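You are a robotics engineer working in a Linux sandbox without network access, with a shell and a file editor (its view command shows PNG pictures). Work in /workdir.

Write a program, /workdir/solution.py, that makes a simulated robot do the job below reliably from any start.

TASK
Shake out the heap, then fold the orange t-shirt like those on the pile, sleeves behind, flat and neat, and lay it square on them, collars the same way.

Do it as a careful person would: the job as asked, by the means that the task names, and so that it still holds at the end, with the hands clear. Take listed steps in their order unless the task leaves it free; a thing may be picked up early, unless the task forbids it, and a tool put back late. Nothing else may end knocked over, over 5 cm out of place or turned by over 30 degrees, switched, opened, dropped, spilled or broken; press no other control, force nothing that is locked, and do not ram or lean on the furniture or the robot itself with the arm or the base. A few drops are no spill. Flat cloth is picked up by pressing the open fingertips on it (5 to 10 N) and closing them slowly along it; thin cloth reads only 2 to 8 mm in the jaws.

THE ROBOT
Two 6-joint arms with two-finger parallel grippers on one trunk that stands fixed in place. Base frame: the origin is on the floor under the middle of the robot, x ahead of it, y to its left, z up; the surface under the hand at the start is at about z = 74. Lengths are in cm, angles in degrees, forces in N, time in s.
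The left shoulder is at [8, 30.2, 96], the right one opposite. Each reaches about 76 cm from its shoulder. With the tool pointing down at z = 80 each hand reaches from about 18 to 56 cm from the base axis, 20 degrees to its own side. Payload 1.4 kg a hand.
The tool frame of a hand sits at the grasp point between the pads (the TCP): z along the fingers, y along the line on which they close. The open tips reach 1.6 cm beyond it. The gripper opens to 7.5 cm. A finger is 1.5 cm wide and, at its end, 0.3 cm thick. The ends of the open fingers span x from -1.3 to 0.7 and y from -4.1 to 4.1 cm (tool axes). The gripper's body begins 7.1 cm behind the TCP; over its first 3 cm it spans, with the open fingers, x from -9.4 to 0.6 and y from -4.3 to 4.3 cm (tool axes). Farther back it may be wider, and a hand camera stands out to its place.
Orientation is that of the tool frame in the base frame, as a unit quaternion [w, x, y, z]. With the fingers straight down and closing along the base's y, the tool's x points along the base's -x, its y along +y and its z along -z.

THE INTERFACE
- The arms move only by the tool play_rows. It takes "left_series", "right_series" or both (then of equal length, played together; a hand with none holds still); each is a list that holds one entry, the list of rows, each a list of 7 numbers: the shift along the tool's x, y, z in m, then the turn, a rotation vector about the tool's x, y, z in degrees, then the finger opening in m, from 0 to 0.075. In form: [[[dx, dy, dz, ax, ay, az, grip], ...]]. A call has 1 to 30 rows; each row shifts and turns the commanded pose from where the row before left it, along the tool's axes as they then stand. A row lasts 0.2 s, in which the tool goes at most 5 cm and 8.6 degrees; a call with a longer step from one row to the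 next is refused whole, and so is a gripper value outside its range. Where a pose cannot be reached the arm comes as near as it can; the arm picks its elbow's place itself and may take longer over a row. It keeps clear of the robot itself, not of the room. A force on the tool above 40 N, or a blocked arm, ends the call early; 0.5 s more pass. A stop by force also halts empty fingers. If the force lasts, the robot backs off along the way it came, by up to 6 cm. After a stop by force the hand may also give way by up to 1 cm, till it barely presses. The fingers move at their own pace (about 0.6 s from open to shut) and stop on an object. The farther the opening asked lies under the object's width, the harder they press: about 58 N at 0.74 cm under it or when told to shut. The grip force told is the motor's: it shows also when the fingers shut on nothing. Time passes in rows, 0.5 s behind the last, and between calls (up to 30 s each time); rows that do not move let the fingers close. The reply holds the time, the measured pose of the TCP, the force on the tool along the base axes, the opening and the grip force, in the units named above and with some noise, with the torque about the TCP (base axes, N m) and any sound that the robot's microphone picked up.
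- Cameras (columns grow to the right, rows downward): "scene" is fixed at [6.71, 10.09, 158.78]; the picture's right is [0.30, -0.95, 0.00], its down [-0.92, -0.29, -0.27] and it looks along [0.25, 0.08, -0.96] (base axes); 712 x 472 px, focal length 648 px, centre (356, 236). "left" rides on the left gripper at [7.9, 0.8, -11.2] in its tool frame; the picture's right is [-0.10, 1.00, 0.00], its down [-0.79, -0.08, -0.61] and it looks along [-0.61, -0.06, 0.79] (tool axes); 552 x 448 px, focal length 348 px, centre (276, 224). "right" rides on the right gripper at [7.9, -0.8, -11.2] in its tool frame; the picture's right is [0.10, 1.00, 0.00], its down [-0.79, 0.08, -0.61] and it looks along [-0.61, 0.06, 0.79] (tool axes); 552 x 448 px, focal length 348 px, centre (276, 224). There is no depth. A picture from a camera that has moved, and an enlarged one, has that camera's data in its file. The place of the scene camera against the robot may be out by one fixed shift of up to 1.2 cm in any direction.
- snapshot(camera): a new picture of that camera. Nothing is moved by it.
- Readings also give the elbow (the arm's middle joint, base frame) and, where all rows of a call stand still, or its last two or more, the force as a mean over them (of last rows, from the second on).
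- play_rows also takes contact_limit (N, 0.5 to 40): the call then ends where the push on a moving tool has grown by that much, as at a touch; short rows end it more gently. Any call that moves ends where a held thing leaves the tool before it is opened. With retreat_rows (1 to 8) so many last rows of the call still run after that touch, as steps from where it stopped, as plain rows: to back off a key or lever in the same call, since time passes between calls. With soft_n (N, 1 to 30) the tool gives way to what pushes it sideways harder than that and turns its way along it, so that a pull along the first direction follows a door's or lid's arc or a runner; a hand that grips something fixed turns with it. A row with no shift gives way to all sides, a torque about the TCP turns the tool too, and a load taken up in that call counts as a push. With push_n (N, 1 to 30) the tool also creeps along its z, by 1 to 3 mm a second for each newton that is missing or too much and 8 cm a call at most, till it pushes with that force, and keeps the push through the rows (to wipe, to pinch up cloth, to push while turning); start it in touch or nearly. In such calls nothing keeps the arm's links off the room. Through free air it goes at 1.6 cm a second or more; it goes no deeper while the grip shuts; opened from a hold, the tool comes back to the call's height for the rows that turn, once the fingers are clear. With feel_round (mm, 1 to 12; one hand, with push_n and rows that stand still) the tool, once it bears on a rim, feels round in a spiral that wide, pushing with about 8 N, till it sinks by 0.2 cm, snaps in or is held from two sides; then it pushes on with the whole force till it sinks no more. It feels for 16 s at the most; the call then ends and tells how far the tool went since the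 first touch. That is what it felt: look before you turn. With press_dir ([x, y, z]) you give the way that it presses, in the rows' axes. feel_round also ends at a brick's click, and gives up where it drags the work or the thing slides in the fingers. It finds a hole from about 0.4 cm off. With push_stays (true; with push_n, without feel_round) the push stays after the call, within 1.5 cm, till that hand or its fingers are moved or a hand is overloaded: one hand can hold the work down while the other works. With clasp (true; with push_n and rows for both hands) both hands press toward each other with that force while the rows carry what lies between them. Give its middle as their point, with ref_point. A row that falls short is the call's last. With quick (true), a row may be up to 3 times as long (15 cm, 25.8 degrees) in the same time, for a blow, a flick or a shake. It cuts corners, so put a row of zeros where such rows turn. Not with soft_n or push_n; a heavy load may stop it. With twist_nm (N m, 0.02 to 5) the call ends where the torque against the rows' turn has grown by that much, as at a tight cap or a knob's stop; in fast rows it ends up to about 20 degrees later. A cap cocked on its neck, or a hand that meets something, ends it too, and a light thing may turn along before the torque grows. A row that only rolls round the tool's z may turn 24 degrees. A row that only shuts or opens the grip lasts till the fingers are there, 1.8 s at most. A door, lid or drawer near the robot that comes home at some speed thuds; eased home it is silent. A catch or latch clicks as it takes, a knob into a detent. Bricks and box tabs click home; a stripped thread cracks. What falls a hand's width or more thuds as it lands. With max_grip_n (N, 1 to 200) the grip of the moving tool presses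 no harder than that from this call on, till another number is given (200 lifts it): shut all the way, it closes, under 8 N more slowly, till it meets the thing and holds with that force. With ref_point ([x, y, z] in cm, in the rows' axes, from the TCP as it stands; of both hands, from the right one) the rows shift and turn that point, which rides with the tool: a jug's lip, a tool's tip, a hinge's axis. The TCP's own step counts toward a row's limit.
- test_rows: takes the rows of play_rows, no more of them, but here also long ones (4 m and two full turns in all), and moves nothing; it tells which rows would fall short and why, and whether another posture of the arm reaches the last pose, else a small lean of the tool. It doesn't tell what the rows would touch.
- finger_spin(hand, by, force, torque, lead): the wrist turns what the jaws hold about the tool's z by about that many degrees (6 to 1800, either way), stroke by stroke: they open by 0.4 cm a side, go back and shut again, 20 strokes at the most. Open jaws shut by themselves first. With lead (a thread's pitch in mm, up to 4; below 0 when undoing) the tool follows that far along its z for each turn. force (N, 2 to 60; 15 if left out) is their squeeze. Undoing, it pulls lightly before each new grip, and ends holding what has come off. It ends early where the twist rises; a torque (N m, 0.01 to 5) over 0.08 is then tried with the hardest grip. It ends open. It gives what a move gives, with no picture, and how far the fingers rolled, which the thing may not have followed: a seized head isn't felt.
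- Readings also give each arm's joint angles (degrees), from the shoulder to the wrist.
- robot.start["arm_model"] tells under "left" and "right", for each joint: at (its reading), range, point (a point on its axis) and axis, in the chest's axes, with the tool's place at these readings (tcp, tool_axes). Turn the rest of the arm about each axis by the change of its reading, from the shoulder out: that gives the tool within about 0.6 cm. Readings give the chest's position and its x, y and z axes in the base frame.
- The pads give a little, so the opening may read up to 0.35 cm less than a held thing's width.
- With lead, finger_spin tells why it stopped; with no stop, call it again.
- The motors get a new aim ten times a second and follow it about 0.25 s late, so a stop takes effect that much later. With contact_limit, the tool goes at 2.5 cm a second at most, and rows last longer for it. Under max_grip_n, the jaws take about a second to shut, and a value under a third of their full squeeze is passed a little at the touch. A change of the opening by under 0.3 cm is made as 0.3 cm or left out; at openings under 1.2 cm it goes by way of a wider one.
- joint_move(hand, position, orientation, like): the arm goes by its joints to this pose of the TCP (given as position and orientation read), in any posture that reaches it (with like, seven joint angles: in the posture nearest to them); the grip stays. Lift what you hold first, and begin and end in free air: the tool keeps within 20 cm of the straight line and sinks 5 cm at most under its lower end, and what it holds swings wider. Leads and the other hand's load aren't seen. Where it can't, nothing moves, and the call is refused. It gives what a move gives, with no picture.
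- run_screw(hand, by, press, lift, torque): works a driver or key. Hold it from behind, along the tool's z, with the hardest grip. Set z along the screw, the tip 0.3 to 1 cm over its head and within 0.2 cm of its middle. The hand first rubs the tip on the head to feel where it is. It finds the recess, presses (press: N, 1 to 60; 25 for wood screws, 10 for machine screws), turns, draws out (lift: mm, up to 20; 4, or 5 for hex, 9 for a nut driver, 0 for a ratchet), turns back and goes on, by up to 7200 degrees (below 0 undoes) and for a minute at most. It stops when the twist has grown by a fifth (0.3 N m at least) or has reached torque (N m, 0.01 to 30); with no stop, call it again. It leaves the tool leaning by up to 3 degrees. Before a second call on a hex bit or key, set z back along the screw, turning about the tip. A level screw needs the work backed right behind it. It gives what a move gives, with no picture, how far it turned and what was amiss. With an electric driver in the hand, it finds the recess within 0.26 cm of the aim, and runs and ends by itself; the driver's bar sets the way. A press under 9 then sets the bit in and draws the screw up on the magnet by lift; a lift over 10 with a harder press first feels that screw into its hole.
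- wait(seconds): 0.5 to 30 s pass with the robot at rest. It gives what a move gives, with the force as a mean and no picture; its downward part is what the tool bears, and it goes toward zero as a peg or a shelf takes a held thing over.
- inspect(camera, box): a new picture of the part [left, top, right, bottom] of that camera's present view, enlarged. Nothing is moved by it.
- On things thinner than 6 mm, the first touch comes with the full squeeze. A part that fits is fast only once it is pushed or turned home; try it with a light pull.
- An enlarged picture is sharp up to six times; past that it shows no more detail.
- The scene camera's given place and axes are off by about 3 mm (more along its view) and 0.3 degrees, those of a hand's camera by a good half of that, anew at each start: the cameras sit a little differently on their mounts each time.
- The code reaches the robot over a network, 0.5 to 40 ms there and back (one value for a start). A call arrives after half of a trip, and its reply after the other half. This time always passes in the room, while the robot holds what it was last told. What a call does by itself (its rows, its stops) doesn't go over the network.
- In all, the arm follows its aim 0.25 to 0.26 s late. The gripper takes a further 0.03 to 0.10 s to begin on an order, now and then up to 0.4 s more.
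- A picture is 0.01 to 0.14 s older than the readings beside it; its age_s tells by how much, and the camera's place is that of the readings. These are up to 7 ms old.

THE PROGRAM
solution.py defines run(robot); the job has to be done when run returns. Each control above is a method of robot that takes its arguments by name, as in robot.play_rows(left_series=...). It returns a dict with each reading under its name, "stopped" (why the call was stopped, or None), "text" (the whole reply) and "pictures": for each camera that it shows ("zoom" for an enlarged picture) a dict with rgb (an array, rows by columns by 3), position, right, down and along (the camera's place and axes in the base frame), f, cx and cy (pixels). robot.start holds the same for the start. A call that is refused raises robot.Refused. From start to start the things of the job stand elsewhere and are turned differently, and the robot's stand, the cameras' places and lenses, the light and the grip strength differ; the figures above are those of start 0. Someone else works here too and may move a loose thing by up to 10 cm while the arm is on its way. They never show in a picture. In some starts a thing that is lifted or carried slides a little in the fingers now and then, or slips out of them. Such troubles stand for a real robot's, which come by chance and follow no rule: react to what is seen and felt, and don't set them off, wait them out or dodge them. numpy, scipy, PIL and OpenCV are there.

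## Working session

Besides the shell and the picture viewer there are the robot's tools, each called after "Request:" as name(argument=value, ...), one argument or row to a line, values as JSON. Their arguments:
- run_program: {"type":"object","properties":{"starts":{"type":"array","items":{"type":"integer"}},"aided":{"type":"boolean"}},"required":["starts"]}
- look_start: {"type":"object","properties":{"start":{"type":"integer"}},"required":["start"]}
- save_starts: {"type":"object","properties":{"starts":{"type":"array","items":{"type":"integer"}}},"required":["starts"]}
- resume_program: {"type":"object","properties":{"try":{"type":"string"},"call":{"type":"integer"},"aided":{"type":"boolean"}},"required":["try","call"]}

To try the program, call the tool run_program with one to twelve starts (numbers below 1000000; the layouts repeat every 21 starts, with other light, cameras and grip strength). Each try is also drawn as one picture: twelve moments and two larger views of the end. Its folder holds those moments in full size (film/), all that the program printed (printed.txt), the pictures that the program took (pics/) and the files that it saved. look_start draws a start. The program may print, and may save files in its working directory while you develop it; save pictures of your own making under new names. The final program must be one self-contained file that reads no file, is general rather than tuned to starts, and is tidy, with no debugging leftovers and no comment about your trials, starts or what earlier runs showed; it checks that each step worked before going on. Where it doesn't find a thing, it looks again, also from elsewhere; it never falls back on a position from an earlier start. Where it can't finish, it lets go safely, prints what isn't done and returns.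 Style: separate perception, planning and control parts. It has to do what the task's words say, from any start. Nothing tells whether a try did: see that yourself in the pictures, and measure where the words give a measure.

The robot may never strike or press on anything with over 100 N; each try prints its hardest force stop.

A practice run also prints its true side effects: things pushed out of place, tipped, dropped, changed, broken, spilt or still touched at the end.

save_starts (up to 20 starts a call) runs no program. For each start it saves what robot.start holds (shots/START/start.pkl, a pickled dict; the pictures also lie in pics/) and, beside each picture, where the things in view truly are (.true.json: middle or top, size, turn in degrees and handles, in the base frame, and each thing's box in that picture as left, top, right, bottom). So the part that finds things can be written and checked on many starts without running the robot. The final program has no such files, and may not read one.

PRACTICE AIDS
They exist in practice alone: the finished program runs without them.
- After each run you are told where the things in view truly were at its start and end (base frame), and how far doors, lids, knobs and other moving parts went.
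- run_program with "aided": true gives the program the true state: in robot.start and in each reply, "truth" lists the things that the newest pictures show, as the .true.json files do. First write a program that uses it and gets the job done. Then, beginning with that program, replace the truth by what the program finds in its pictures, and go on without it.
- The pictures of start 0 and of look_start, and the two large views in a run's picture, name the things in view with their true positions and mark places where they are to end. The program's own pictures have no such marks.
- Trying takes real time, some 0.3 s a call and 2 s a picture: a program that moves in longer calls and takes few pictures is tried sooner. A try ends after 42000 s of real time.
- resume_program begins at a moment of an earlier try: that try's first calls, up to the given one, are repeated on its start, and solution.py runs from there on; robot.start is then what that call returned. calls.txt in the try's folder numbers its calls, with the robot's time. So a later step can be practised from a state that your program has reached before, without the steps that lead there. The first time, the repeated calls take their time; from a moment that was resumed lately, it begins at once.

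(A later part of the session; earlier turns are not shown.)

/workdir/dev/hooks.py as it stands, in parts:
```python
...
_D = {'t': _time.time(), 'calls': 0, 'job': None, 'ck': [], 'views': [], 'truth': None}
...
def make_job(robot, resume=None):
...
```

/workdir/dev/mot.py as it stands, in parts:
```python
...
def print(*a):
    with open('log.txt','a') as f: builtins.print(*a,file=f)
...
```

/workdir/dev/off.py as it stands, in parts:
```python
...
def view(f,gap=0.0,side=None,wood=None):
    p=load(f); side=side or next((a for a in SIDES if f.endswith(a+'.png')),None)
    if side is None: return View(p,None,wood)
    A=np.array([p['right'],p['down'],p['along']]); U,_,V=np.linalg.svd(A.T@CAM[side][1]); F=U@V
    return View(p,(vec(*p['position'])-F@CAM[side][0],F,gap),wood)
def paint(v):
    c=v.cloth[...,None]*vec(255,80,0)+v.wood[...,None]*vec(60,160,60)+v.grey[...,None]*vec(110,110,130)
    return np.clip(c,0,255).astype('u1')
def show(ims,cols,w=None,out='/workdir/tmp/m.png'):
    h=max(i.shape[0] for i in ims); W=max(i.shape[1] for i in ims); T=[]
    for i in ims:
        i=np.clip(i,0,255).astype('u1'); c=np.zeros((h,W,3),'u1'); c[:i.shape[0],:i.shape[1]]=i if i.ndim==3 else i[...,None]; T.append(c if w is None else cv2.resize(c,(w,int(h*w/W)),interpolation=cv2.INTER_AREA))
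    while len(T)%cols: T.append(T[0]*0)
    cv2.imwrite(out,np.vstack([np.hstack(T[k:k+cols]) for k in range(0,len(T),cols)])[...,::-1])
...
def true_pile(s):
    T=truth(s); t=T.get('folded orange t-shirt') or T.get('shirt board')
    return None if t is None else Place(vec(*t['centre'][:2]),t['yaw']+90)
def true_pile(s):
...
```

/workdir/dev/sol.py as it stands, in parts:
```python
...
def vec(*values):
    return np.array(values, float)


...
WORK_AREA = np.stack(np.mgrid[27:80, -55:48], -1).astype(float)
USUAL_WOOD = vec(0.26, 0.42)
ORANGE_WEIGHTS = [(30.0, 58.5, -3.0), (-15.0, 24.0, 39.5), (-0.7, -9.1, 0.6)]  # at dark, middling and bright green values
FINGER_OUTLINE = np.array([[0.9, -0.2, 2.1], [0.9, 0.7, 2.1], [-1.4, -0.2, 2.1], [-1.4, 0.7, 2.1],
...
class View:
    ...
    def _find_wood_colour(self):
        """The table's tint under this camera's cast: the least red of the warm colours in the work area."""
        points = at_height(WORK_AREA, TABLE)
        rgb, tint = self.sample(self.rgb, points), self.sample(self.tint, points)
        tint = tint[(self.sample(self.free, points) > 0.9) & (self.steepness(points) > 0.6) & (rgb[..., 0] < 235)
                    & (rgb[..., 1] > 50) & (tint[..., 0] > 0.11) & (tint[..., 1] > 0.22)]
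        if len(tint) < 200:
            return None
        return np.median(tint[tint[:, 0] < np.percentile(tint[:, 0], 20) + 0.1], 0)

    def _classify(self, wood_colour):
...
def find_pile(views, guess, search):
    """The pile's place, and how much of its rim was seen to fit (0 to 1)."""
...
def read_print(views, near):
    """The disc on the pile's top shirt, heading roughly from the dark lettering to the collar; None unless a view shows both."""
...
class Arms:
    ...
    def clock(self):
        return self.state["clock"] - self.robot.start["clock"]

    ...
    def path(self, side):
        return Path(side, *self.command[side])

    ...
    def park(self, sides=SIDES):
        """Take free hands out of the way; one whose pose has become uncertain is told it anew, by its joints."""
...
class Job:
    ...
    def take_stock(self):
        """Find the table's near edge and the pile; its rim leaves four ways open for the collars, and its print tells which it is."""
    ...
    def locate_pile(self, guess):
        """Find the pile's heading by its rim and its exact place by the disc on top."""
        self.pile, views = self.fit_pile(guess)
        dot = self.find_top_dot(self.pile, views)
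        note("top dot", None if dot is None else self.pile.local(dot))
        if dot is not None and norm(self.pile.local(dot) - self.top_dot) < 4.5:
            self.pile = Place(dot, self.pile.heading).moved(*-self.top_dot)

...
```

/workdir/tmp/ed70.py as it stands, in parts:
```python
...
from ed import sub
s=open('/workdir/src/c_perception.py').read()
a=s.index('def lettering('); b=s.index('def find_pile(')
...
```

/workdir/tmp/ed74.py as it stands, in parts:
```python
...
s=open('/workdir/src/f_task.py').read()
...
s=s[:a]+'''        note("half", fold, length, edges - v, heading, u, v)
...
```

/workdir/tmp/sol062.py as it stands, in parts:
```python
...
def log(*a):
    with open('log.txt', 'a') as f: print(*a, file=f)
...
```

View /workdir/tmp/m1.png

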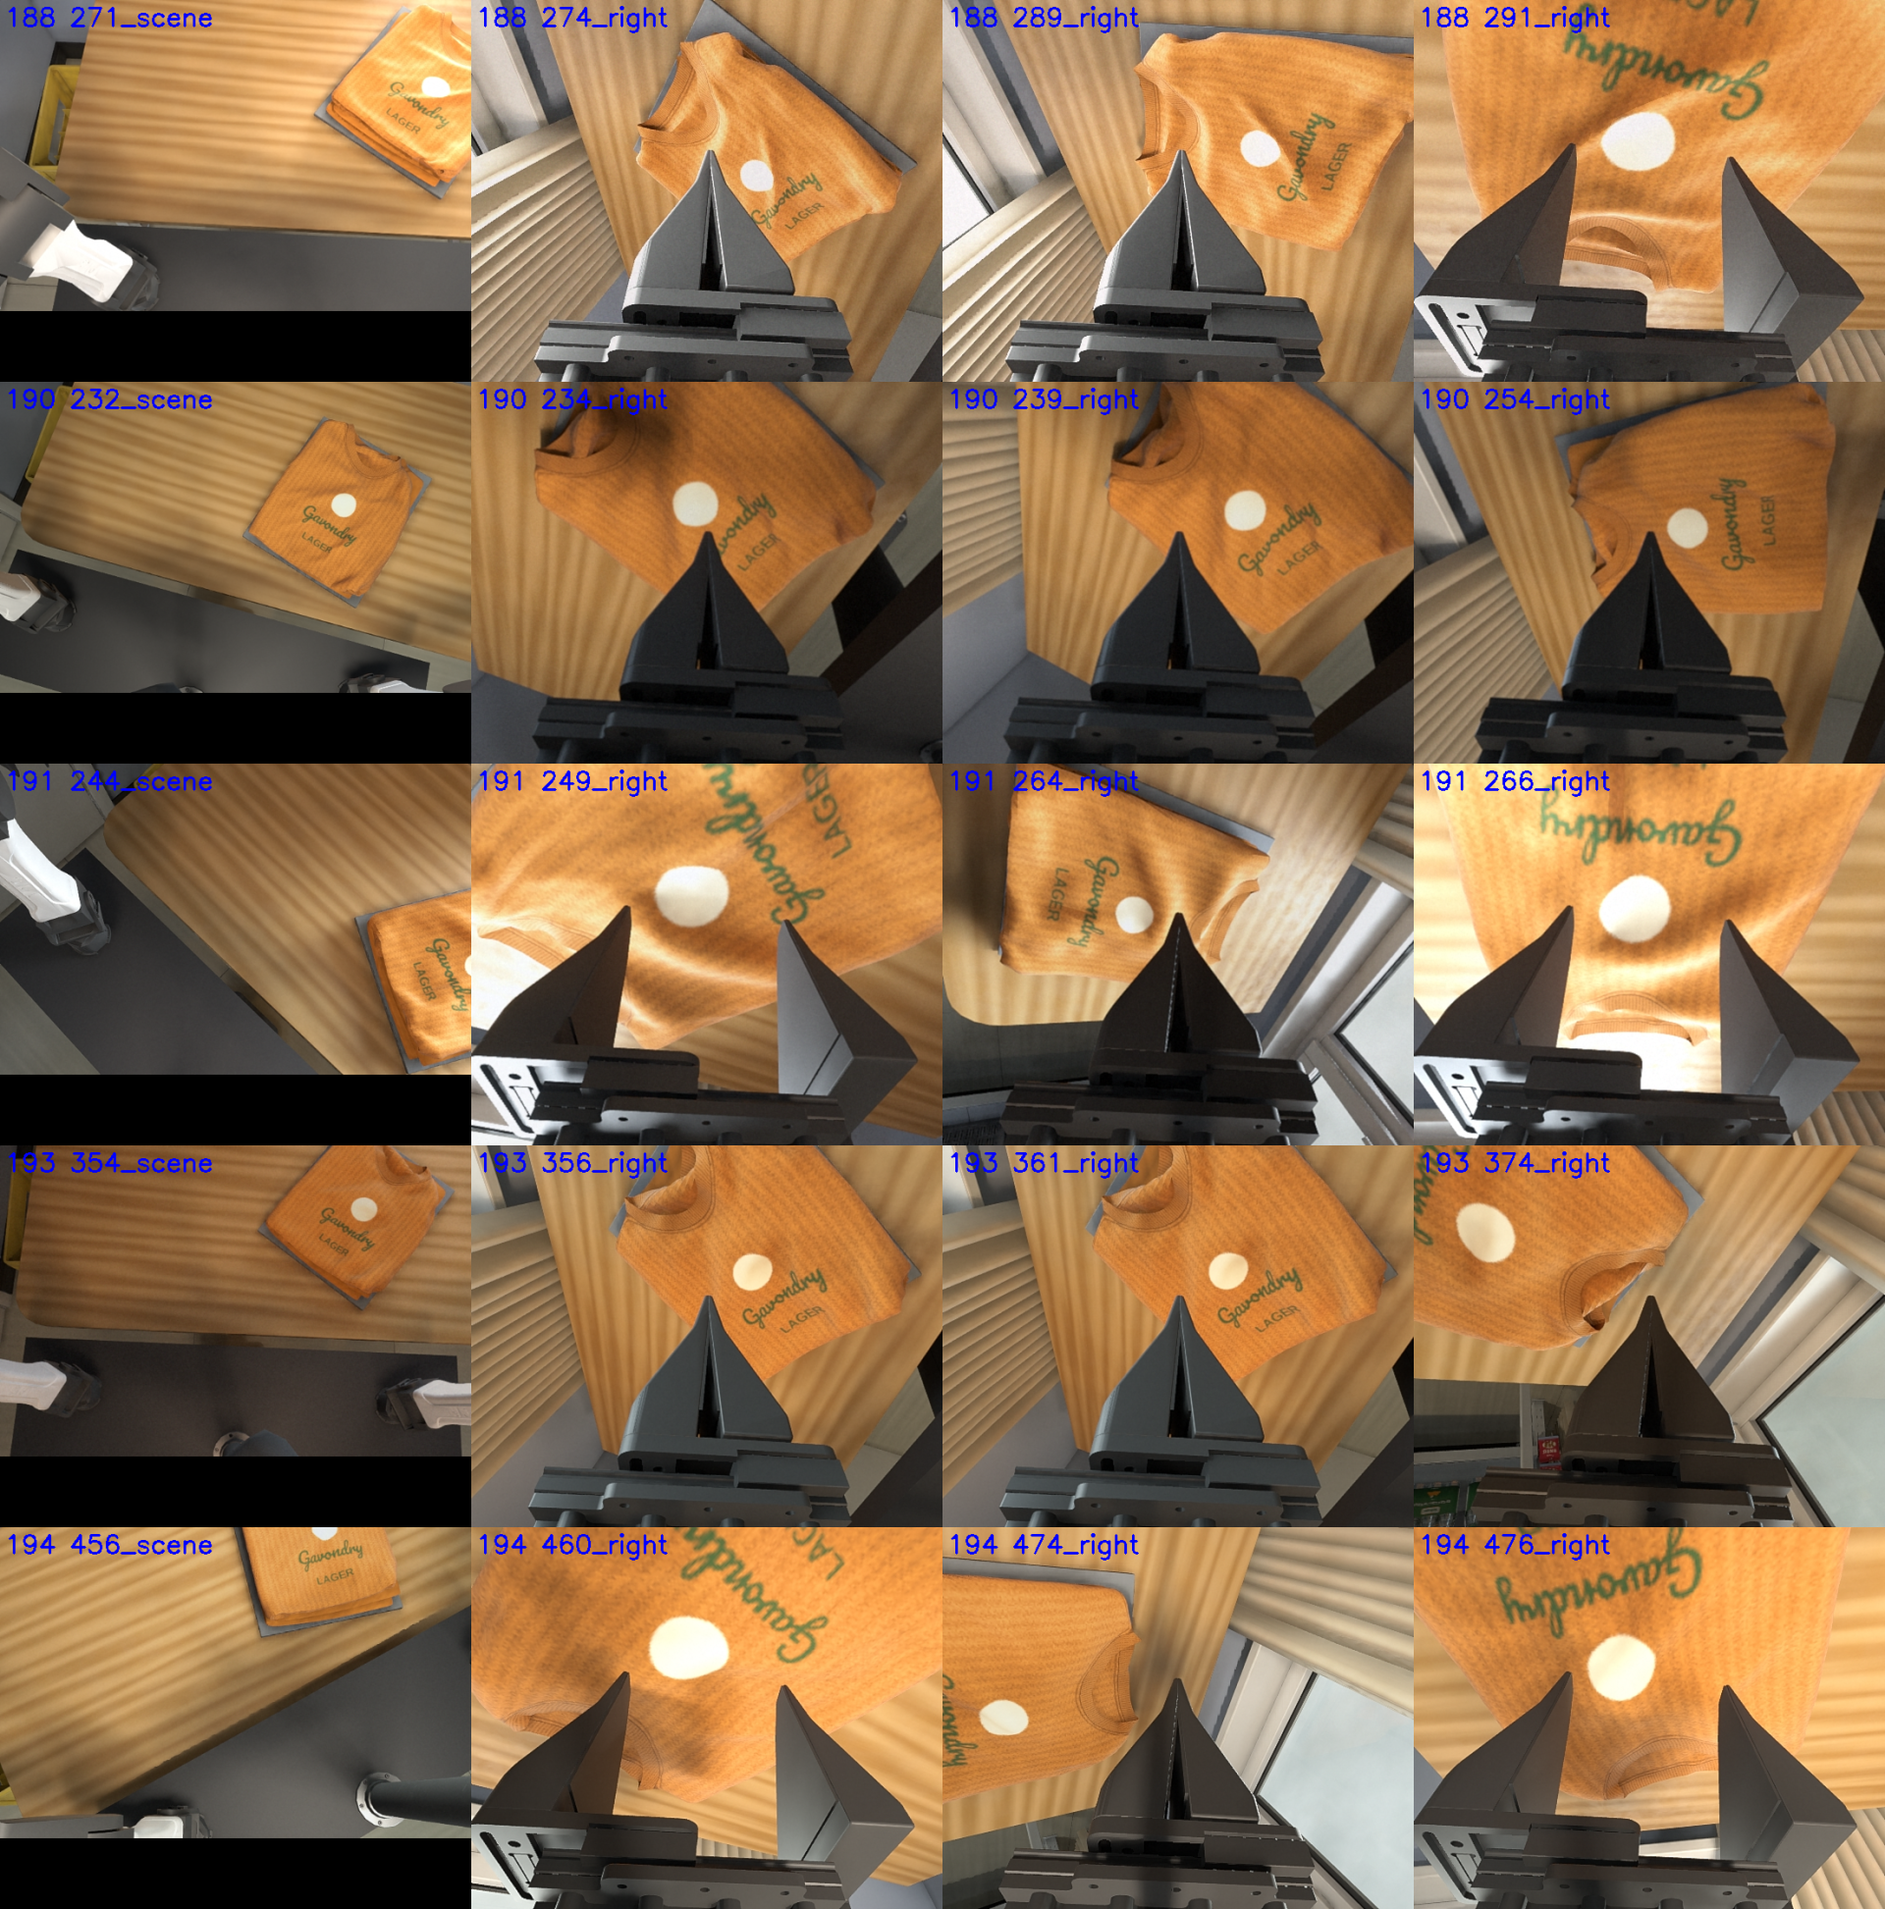

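View /workdir/tmp/m2.png

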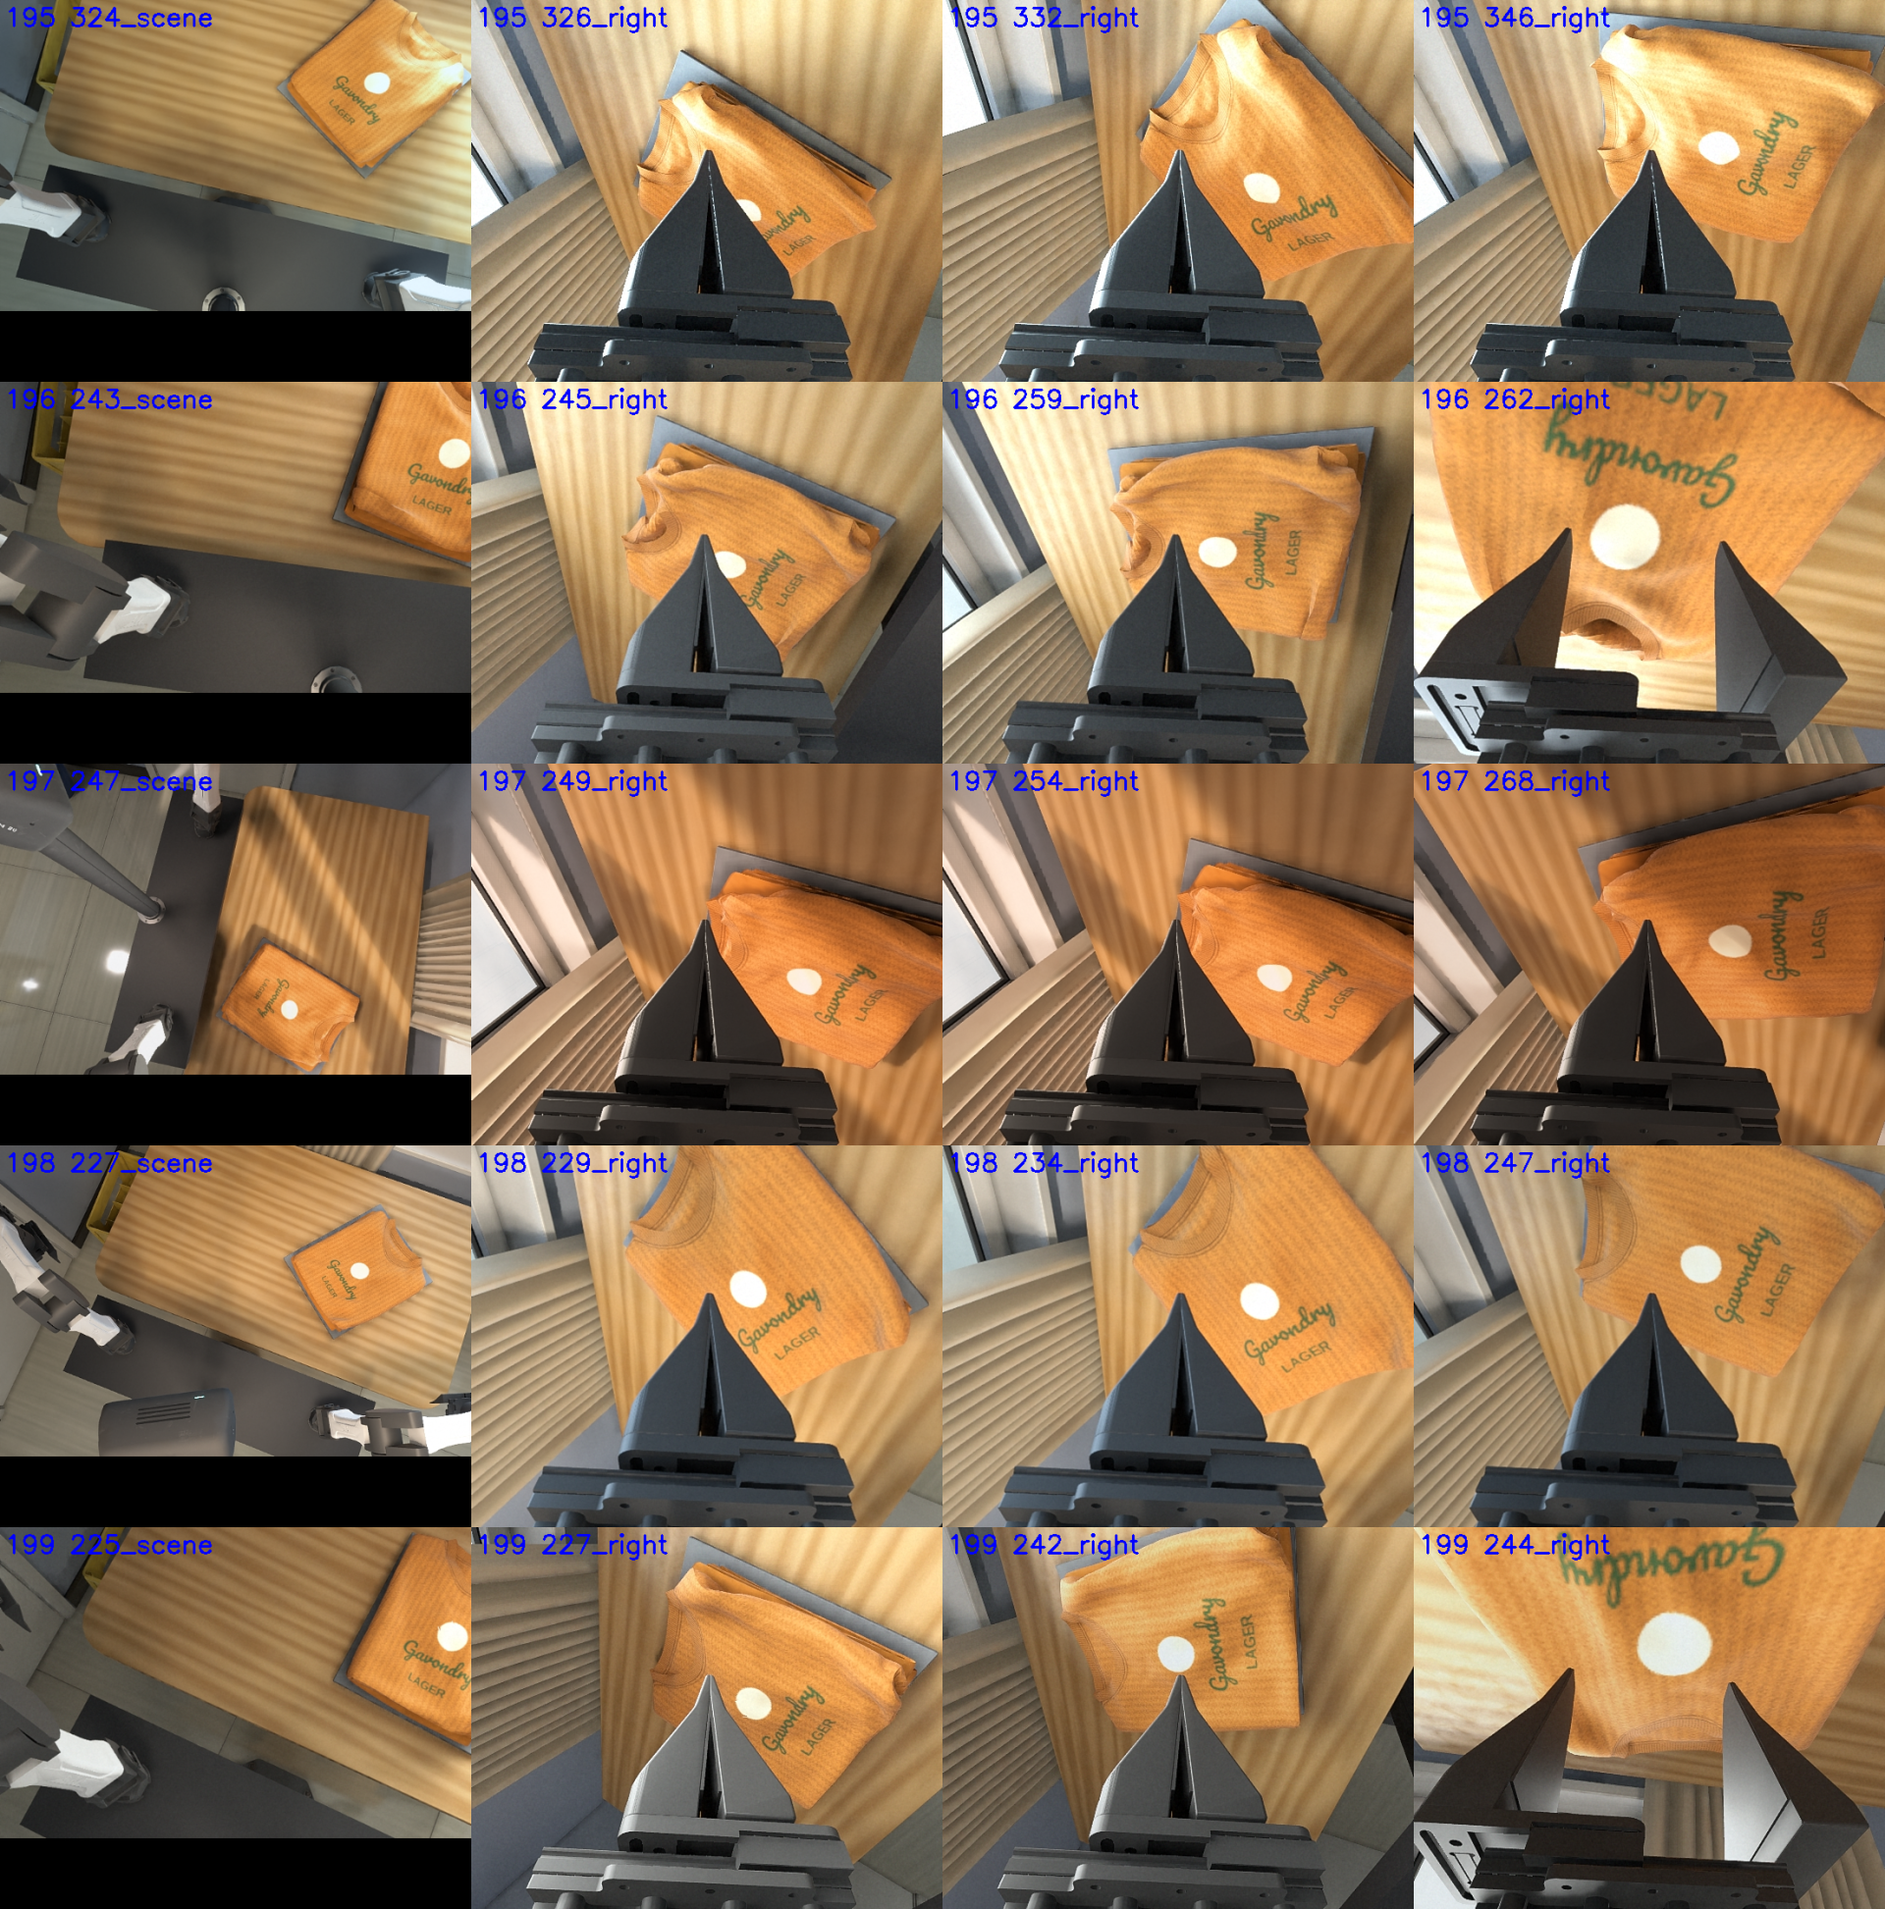

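```bash
cd /workdir; cat dev/ed.py; cat build.py; cat dev/t_un.py; cat dev/dry.sh; python3 - <<'E'
p='/workdir/src/c_perception.py'; s=open(p).read()
a='''        return np.median(tint[tint[:, 0] < np.percentile(tint[:, 0], 20) + 0.1], 0)
'''
b='''        colour = np.median(tint[tint[:, 0] < np.percentile(tint[:, 0], 20) + 0.1], 0)
        return colour if colour[1] < YELLOWEST_WOOD else None
'''
assert s.count(a)==1; s=s.replace(a,b)
a='USUAL_WOOD = vec(0.26, 0.42)\n'
assert s.count(a)==1; s=s.replace(a,a+'YELLOWEST_WOOD = 0.56  # a yellower tint is that of cloth, in a view whose wood is hidden or burnt out\n')
open(p,'w').write(s)
E
python3 build.py; cmp solution.py tmp/sol066.py; grep -c YELLOWEST dev/sol.py solution.py
cat > tmp/v189.py <<'E'
import sys; sys.path.insert(0,'/workdir/dev')
from off import *
D='/workdir/runs/067_start189/pics/'
ws=view(D+'002_scene.png').wood_colour; wr=None
print('true',true_pile(189))
views=[view(D+'003_scene.png',wood=ws)]; ims=[]
for f in ('005_right','007_right'):
    v=view(D+f+'.png',wood=wr); wr=v.wood_colour; views.append(v); ims+=[v.rgb,paint(v)]
    print(f,None if wr is None else 100*wr,find_pile(views,None,True))
guess=find_pile(views,None,True)[0]
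print(read_print(views,guess.origin))
down=view(D+'031_right.png',7.5); print('look down',down.wood_colour*100); ims+=[down.rgb,paint(down)]
for w in (wr,down.wood_colour,None):
  for a,b in ((322,324),(433,435),(564,566)):
    vs=[view(D+'%d_scene.png'%a,wood=ws),view(D+'%d_right.png'%b,wood=w)]; print(a,find_pile(vs,guess,False))
ims+=[vs[1].rgb,paint(vs[1])]
show(ims,4,450)
E
python3 tmp/v189.py
```

```text
def sub(p,a,b):
    p=p if '/' in p else '/workdir/src/'+p
    s=open(p).read(); assert s.count(a)==1,(p,a,s.count(a)); open(p,'w').write(s.replace(a,b))
"""python3 build.py [dev TAIL | final] -> solution.py ; always writes dev/sol.py (with dev notes) for offline use"""
import glob,sys,re
src='\n\n'.join(open(f).read() for f in sorted(glob.glob('/workdir/src/*.py')))
open('/workdir/dev/sol.py','w').write(src+'\n\ndef note(*a): pass\n')
if sys.argv[1:2]==['final']:
    out='\n'.join(l for l in src.split('\n') if not l.strip().startswith('note('))
    assert 'note(' not in out; compile(out,'s','exec'); open('/workdir/solution.py','w').write(out)
elif sys.argv[1:2]==['dev']:
    open('/workdir/solution.py','w').write(src+'\n\n'+open('/workdir/dev/hooks.py').read()+''.join('\n\n'+open(f).read() for f in sys.argv[2:]))
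_Job = Job
def go(robot):
    global Job
    job = make_job(robot); _D['limit'] = 1250
    Job = lambda robot: job
    _run(robot)
#!/bin/bash
mkdir -p /workdir/tmp/dry; cd /workdir/tmp/dry; rm -f log.txt; python3 /workdir/dev/mock.py "$@" 2>&1 | tail -8; grep -A12 CRASH log.txt; grep -E "WARN|TROUBLE" log.txt | head -12; grep ' t=' log.txt | tail -1 | cut -c1-60
dev/sol.py:2
solution.py:0
true Place(origin=array([ 47.3, -39.5]), heading=-17.0)
005_right None (Place(origin=array([ 43.5, -42.2]), heading=np.float64(72.71326494338376)), np.float64(0.5151271884090133))
007_right [17.7 34.5] (Place(origin=array([ 47.8, -39.6]), heading=np.float64(-17.885259292071684)), np.float64(0.6535737787277845))
Place(origin=array([ 45.1, -38.9]), heading=np.int64(-15))
look down [21.6 38.7]
322 (Place(origin=array([ 47.8, -39.8]), heading=np.float64(-18.08792193881213)), np.float64(0.5350799482025865))
433 (Place(origin=array([ 47.8, -39.8]), heading=np.float64(-18.09704131660743)), np.float64(0.5933120036969322))
564 (Place(origin=array([ 47.8, -39.8]), heading=np.float64(-18.114151339719506)), np.float64(0.5336492392375883))
322 (Place(origin=array([ 47.8, -39.8]), heading=np.float64(-18.130261066134878)), np.float64(0.5323107230351054))
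433 (Place(origin=array([ 47.8, -39.9]), heading=np.float64(-18.325167505223224)), np.float64(0.5861673952515317))
564 (Place(origin=array([ 47.8, -39.9]), heading=np.float64(-18.246273173695652)), np.float64(0.5293785978547667))
322 (Place(origin=array([ 47.8, -39.9]), heading=np.float64(-18.33854757190556)), np.float64(0.5305816925544535))
433 (Place(origin=array([ 47.8, -39.9]), heading=np.float64(-18.438084252440557)), np.float64(0.5357028879649742))
564 (Place(origin=array([ 47.8, -39.9]), heading=np.float64(-18.44880952511543)), np.float64(0.49667014460028475))
```

View /workdir/tmp/m.png

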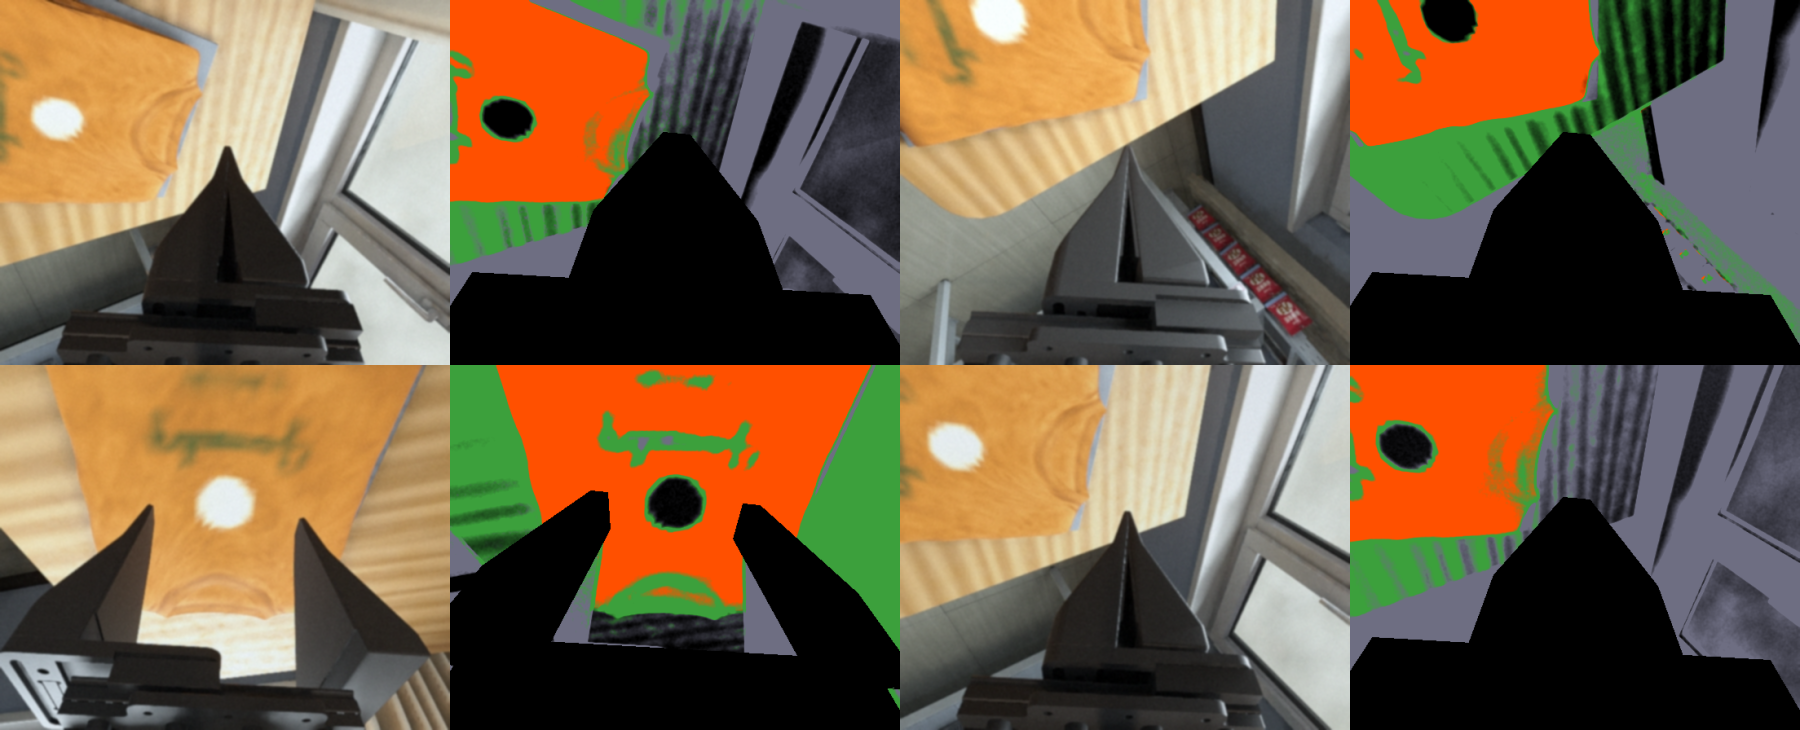

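```bash
cd /workdir; cat dev/hooks.py | head -70; cat > dev/t_stock.py <<'E'
def go(robot):
    job = make_job(robot); _D['limit'] = 80
    job.take_stock(); print("stock", job.pile, job.eyes.wood_colours)
    job.locate_pile(job.pile); print("located", job.pile, job.arms.clock())
    job.arms.park()
E
python3 build.py dev dev/t_un.py; timeout 300 bash dev/dry.sh 3 /workdir/tmp/fake5.py; python3 build.py dev dev/t_stock.py
```

```text
# ---- development only
import time as _time, pickle as _pickle, sys as _sys, os as _os, glob as _glob, traceback as _tb
np.set_printoptions(suppress=True, precision=1, linewidth=250)
_D = {'t': _time.time(), 'calls': 0, 'job': None, 'ck': [], 'views': [], 'truth': None}
def log(*a):
    with open('log.txt', 'a') as f: print(*a, file=f)
def _who():
    f = _sys._getframe(2); names = []
    while f and f.f_code.co_name not in ('run', 'go'):
        if f.f_code.co_name not in ('play', 'follow', '<listcomp>', '<genexpr>', '_view', 'glance'): names.append(f.f_code.co_name)
        f = f.f_back
    return '<'.join(names[:3])
def _truth(r):
    out = ''
    for t in r.get('truth') or []:
        if t['name'] == 'orange t-shirt' and _os.environ.get('NOT'): pass
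        elif t['name'] == 'orange t-shirt': out += f" T {t['own_corners']} neck {t['neck']} open {t['lies_open']} top {t['top_z']}"
        elif t['name'].startswith(('folded', 'shirt board')): out += f" P{t['centre'][2]:.0f} {t['centre'][:2]} {t['yaw'] + 90}"
    return out
class TimeUp(BaseException): pass
class Spy:
    def __init__(s, robot): s.r = robot; s.start = robot.start; s.Refused = robot.Refused
    def __getattr__(s, name):
        def call(**kw):
            if _D.get('last', {}).get('clock', 0) > _D.get('limit', 1e9): raise TimeUp()
            _D['calls'] += 1; r = getattr(s.r, name)(**kw); _D['last'] = r
            return r
        return call
def _state(job):
    return {'command': dict(job.arms.command), 'woods': dict(job.eyes.wood_colours),
            'job': {k: (('Place', v.origin, v.heading) if isinstance(v, Place) else v) for k, v in job.__dict__.items() if k not in ('arms', 'eyes')}}
def note(kind, *a):
    if kind == 'check':
        b, poses, first = a; n = len(next(iter(poses.values()))[first:first + 30])
        for side, steps in poses.items():
            P = np.array([s[0] for s in steps[first:first + n]]); m = margins(side, P, np.array([s[1] for s in steps[first:first + n]])); m[P[:, 2] < 77.5, -1] = 0
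            if m.min() < -3.5: k = m.min(1).argmin(); log('WARN reach', _who(), side, P[k], m[k].argmin(), round(m.min(), 1))
        cl = min(clearance(*[(poses[s][k] if s in poses else b.command[s])[:2] for s in SIDES]) for k in range(first, first + n))
        if cl < 2: log('WARN clearance', _who(), round(cl, 1))
    elif kind == 'moved':
        b, poses = a; r = b.state; out = f"#{_D['calls']} [{_who()}] {_time.time() - _D['t']:.0f}s t={r['clock']}"; _D['t'] = _time.time()
        for s in poses:
            p, R = b.pose(s); out += f" | {s[0]} {p} e{p - b.command[s][0]} {angle_between(R, b.command[s][1]):.0f}d F{np.round(r[s + '_wrist_force']).astype(int)} g{b.gap(s)}"
        for l in r['text'].split('\n'):
            if l and not (l.startswith(('left_', 'right_', 'chest', 'clock')) or 'joints allow' in l): out += '\n    ! ' + l
        log(out)
        if _D['job']:
            _D['ck'].append((r['clock'], list(r['left_position']) + list(r['right_position']), _state(_D['job']))); _pickle.dump(_D['ck'], open('ck.pkl', 'wb'))
    elif kind == 'outline': pass
    elif kind == 'hover':
        F = _D['job'].arms.command[a[0]][1]; log('   hover', a[0][0], a[1].spot, f'c{a[1].closing:.0f} yaw {yaw_of(F):.0f} lean {np.degrees(np.arccos(min(1, -F[2, 2]))):.0f} shift', a[2])
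        _D['views'][-1]['pinch'] = (tuple(a[1]), a[2]); _pickle.dump(_D['views'], open('views.pkl', 'wb'))
    elif kind == 'step':
        log('   step', round(a[0], 1), *[f"{s[0]} {e}" for s, e in a[1].items()], _truth(_D['job'].arms.robot.snapshot(camera='right')) if 0 else '')
    elif kind == 'view':
        cam, pic, v = a; r = _D['last']
        _D['views'].append({'call': _D['calls'], 'camera': cam, 'zoom': 'zoom' in r['pictures'], 'who': _who(), 'hand': v.hand, 'wood': v.wood_colour, 'truth': r.get('truth'),
                            'poses': {s: _D['job'].arms.pose(s) for s in SIDES}, 'state': _state(_D['job'])})
        _pickle.dump(_D['views'], open('views.pkl', 'wb')); t = _truth(r)
        log(f"#{_D['calls']} see {cam}{'(zoom)' if 'zoom' in r['pictures'] else ''}{t if t != _D['truth'] else ''}"); _D['truth'] = t or _D['truth']
    else:
        log('  ', kind, *[(f'({x.origin[0]:.1f},{x.origin[1]:.1f},{x.heading:.1f})' if isinstance(x, Place) else round(float(x), 2) if isinstance(x, (float, np.floating)) else x) for x in a])
def make_job(robot, resume=None):
    if resume and LEFT not in robot.start['pictures']: robot.start['pictures'][LEFT] = robot.snapshot(camera=LEFT)['pictures'][LEFT]
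    job = _D['job'] = Job(Spy(robot))
    if resume:
        r = robot.start; key = np.array(list(r['left_position']) + list(r['right_position']))
        ck = [c for f in _glob.glob(f'/workdir/runs/{resume}/ck.pkl') for c in _pickle.load(open(f, 'rb'))]
        c = min(ck, key=lambda c: abs(c[0] - r['clock']) + norm(key - c[1])); log('restore', c[0], r['clock'], norm(key - c[1]))
        job.arms.command = c[2]['command']; job.eyes.wood_colours = c[2]['woods']
This go failed: the shirt does not lie square on the pile
   TROUBLE job the shirt does not lie square on the pile
   TROUBLE (fake) no restore (49.0,-16.9,-11.9) (49.6,-30.2,17.0)
#326 [travel<park<tidy_up] 0s t=549.5 | r [ 18.2 -53.  100. 
```

Request:
run_program(
  starts=[189],
)

```text
start 189: the program ran to its end; ended at 15 s after 16 calls; force stops 0; side effects: none; picture: runs/068_start189/film.png
truly, at the start (base frame, cm): orange t-shirt middle [32.4, 16.4, 78.6], its own corners (two of the hem, then the upper outer ends) [[42.2, 12.1, 74.2], [39.0, 14.0, 74.1], [42.0, 20.3, 77.0], [41.9, 18.9, 74.4]], the middle of its top edge [26.6, 18.5, 81.9], 12% lying open; folded orange t-shirt middle [47.3, -39.5, 77.9], turned -107.0 degrees; folded orange t-shirt middle [46.9, -38.7, 76.0], turned -109.0 degrees; shirt board middle [47.2, -39.2, 74.5], turned -108.0 degrees
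truly, at the end (base frame, cm): orange t-shirt middle [32.4, 16.4, 78.6], its own corners (two of the hem, then the upper outer ends) [[42.2, 12.1, 74.2], [39.0, 14.0, 74.1], [42.0, 20.3, 77.0], [41.9, 18.9, 74.4]], the middle of its top edge [26.6, 18.5, 81.9], 12% lying open; folded orange t-shirt middle [47.3, -39.5, 77.9], turned -107.0 degrees; folded orange t-shirt middle [46.9, -38.7, 76.0], turned -109.0 degrees; shirt board middle [47.2, -39.2, 74.5], turned -108.0 degrees
stock Place(origin=array([ 47.8, -39.8]), heading=np.float64(-18.039167220096026)) {'left': array([0.2, 0.4], dtype=float32), 'scene': array([0.2, 0.4], dtype=float32), 'right': array([0.2, 0.4], dtype=float32)}
located Place(origin=array([ 48. , -39.8]), heading=np.float64(-18.092449977136326)) 12.6
```

```bash
cd /workdir; cut -c1-90 runs/068_start189/log.txt; python3 build.py final; cp solution.py tmp/sol069.py; diff solution.py tmp/sol066.py; python3 -m pyflakes solution.py 2>&1 | head; grep -nE "open\(|truth|note\(|imwrite|pickle" solution.py
```

```text
#1 [travel<park<take_stock] 1s t=1.6 | l [ 17.9  53.  100. ] e[-0.3  0.  -0. ] 2d F[-2 -4 
#2 see scene
#3 see scene
#4 [travel<look_at<fit_pile] 2s t=3.5 | r [ 52.  -27.4 109. ] e[-1.   0.2 -0. ] 4d F[-6  1
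#5 see right
   pile (43.5,-42.2,72.7) 0.52
#6 [travel<look_down<take_stock] 3s t=5.7 | r [ 34.4 -38.7  90.8] e[-0.   0.5 -0.1] 4d F[ 
#7 see right
   dot 1.06 [ 45.5 -38.7  78.9]
   ink [ 45.2 -38.9] -15 14.76
   dot 1.08 [ 45.  -35.7  78.9]
   ink [ 44.7 -35.4] -50 5.29
   dot 1.05 [ 43.5 -38.2  78.9]
   ink [ 43.3 -38.4] -15 11.79
   print (43.5,-42.2,72.7) (45.2,-38.9,-15.0)
#8 [travel<park<fit_pile] 2s t=7.0 | r [ 18.2 -53.6  99.4] e[ 0.  -0.6 -0.6] 1d F[ 0  0 -2
#9 see scene
#10 [travel<look_at<fit_pile] 2s t=8.8 | r [ 51.9 -32.7 109. ] e[-1.   0.3 -0. ] 4d F[-7  
#11 see right
   pile (47.8,-39.8,-18.0) 0.54
#12 [travel<park<fit_pile] 2s t=10.8 | r [ 18.8 -53.5  99.8] e[ 0.6 -0.6 -0.2] 4d F[ 2 -5 
#13 see scene
#14 [travel<look_at<fit_pile] 2s t=12.6 | r [ 51.8 -33.  108.9] e[-1.1  0.3 -0.1] 4d F[-6 
#15 see right
   pile (47.8,-39.8,-18.1) 0.53
   dot 1.06 [ 45.5 -38.9  78.9]
   top dot [-2.7  0.1]
#16 [travel<park] 2s t=14.5 | r [ 18.8 -53.5  99.8] e[ 0.6 -0.5 -0.2] 4d F[ 2 -3  2] g4.54
266d265
< YELLOWEST_WOOD = 0.56  # a yellower tint is that of cloth, in a view whose wood is hidden or burnt out
322,323c321
<         colour = np.median(tint[tint[:, 0] < np.percentile(tint[:, 0], 20) + 0.1], 0)
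<         return colour if colour[1] < YELLOWEST_WOOD else None
---
>         return np.median(tint[tint[:, 0] < np.percentile(tint[:, 0], 20) + 0.1], 0)
python3.13: No module named pyflakes
```

Request:
run_program(
  starts=[222],
)

```text
start 222: the program ran to its end; ended at 5 s after 8 calls; force stops 0; side effects: none; picture: runs/069_start222/film.png
truly, at the start (base frame, cm): orange t-shirt middle [41.1, -19.1, 78.1], its own corners (two of the hem, then the upper outer ends) [[48.7, -25.0, 74.9], [38.9, -20.1, 74.1], [54.8, -17.7, 74.8], [41.9, -29.1, 74.1]], the middle of its top edge [36.0, -9.2, 74.4], 12% lying open; folded orange t-shirt middle [20.4, -62.9, 77.9], turned -152.0 degrees; folded orange t-shirt middle [20.6, -62.1, 76.0], turned -154.0 degrees; shirt board middle [20.5, -62.7, 74.5], turned -153.0 degrees
truly, at the end (base frame, cm): orange t-shirt middle [41.1, -19.1, 78.1], its own corners (two of the hem, then the upper outer ends) [[48.7, -25.0, 74.9], [38.9, -20.1, 74.1], [54.8, -17.7, 74.8], [41.9, -29.1, 74.1]], the middle of its top edge [36.0, -9.2, 74.4], 12% lying open; folded orange t-shirt middle [20.4, -62.9, 77.9], turned -152.0 degrees; folded orange t-shirt middle [20.6, -62.1, 76.0], turned -154.0 degrees; shirt board middle [20.5, -62.7, 74.5], turned -153.0 degrees
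This go failed: too little of the table lies within reach of both hands
This go failed: too little of the table lies within reach of both hands
This go failed: too little of the table lies within reach of both hands
This go failed: too little of the table lies within reach of both hands
This go failed: too little of the table lies within reach of both hands
Not done: the shirt does not lie neatly folded on the pile
```

```bash
cd /workdir; python3 - <<'E'
import glob,re,collections
R=collections.defaultdict(list)
for f in sorted(glob.glob('runs/*/log.txt')):
    m=re.findall(r'\] (\d+)s t=([\d.]+)',open(f).read())
    if len(m)>20: R[f[5:8]].append((sum(int(a) for a,b in m[1:]),float(m[-1][1])-float(m[0][1])))
for k,v in R.items(): print(k,len(v),round(sum(a for a,b in v)/sum(b for a,b in v),1),round(max(b for a,b in v)))
E
```

```text
031 4 1.0 64
034 2 1.1 50
035 7 1.3 64
036 8 0.9 199
037 8 1.2 122
038 12 13.2 160
039 1 10.4 58
040 1 5.6 107
041 12 18.9 312
042 11 12.3 439
043 1 2.1 96
044 1 4.6 53
045 1 5.5 54
046 1 6.9 55
047 1 9.3 60
048 1 7.4 60
049 1 6.4 59
050 1 6.3 59
051 1 5.0 57
052 12 14.6 433
054 12 19.4 976
056 1 4.4 43
057 1 6.9 41
058 12 12.5 680
059 12 13.3 673
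060 12 12.7 869
061 12 8.2 801
062 12 9.7 1249
```

```bash
cd /workdir; cmp solution.py runs/069_start222/solution.py && cmp solution.py tmp/sol069.py && echo "final file in place"; tail -15 solution.py
```

```text
final file in place


def run(robot):
    job, done = Job(robot), False
    for slack in (0.0, 0.3, 0.6, 0.8, 1.0):
        try:
            job.fold(slack)
            done = True
        except (Trouble, ValueError, IndexError) as trouble:
            print("This go failed:", trouble)
        if done or not job.time_for_a_go():
            break
    if not done:
        print("Not done: the shirt does not lie neatly folded on the pile")
    job.tidy_up()
```

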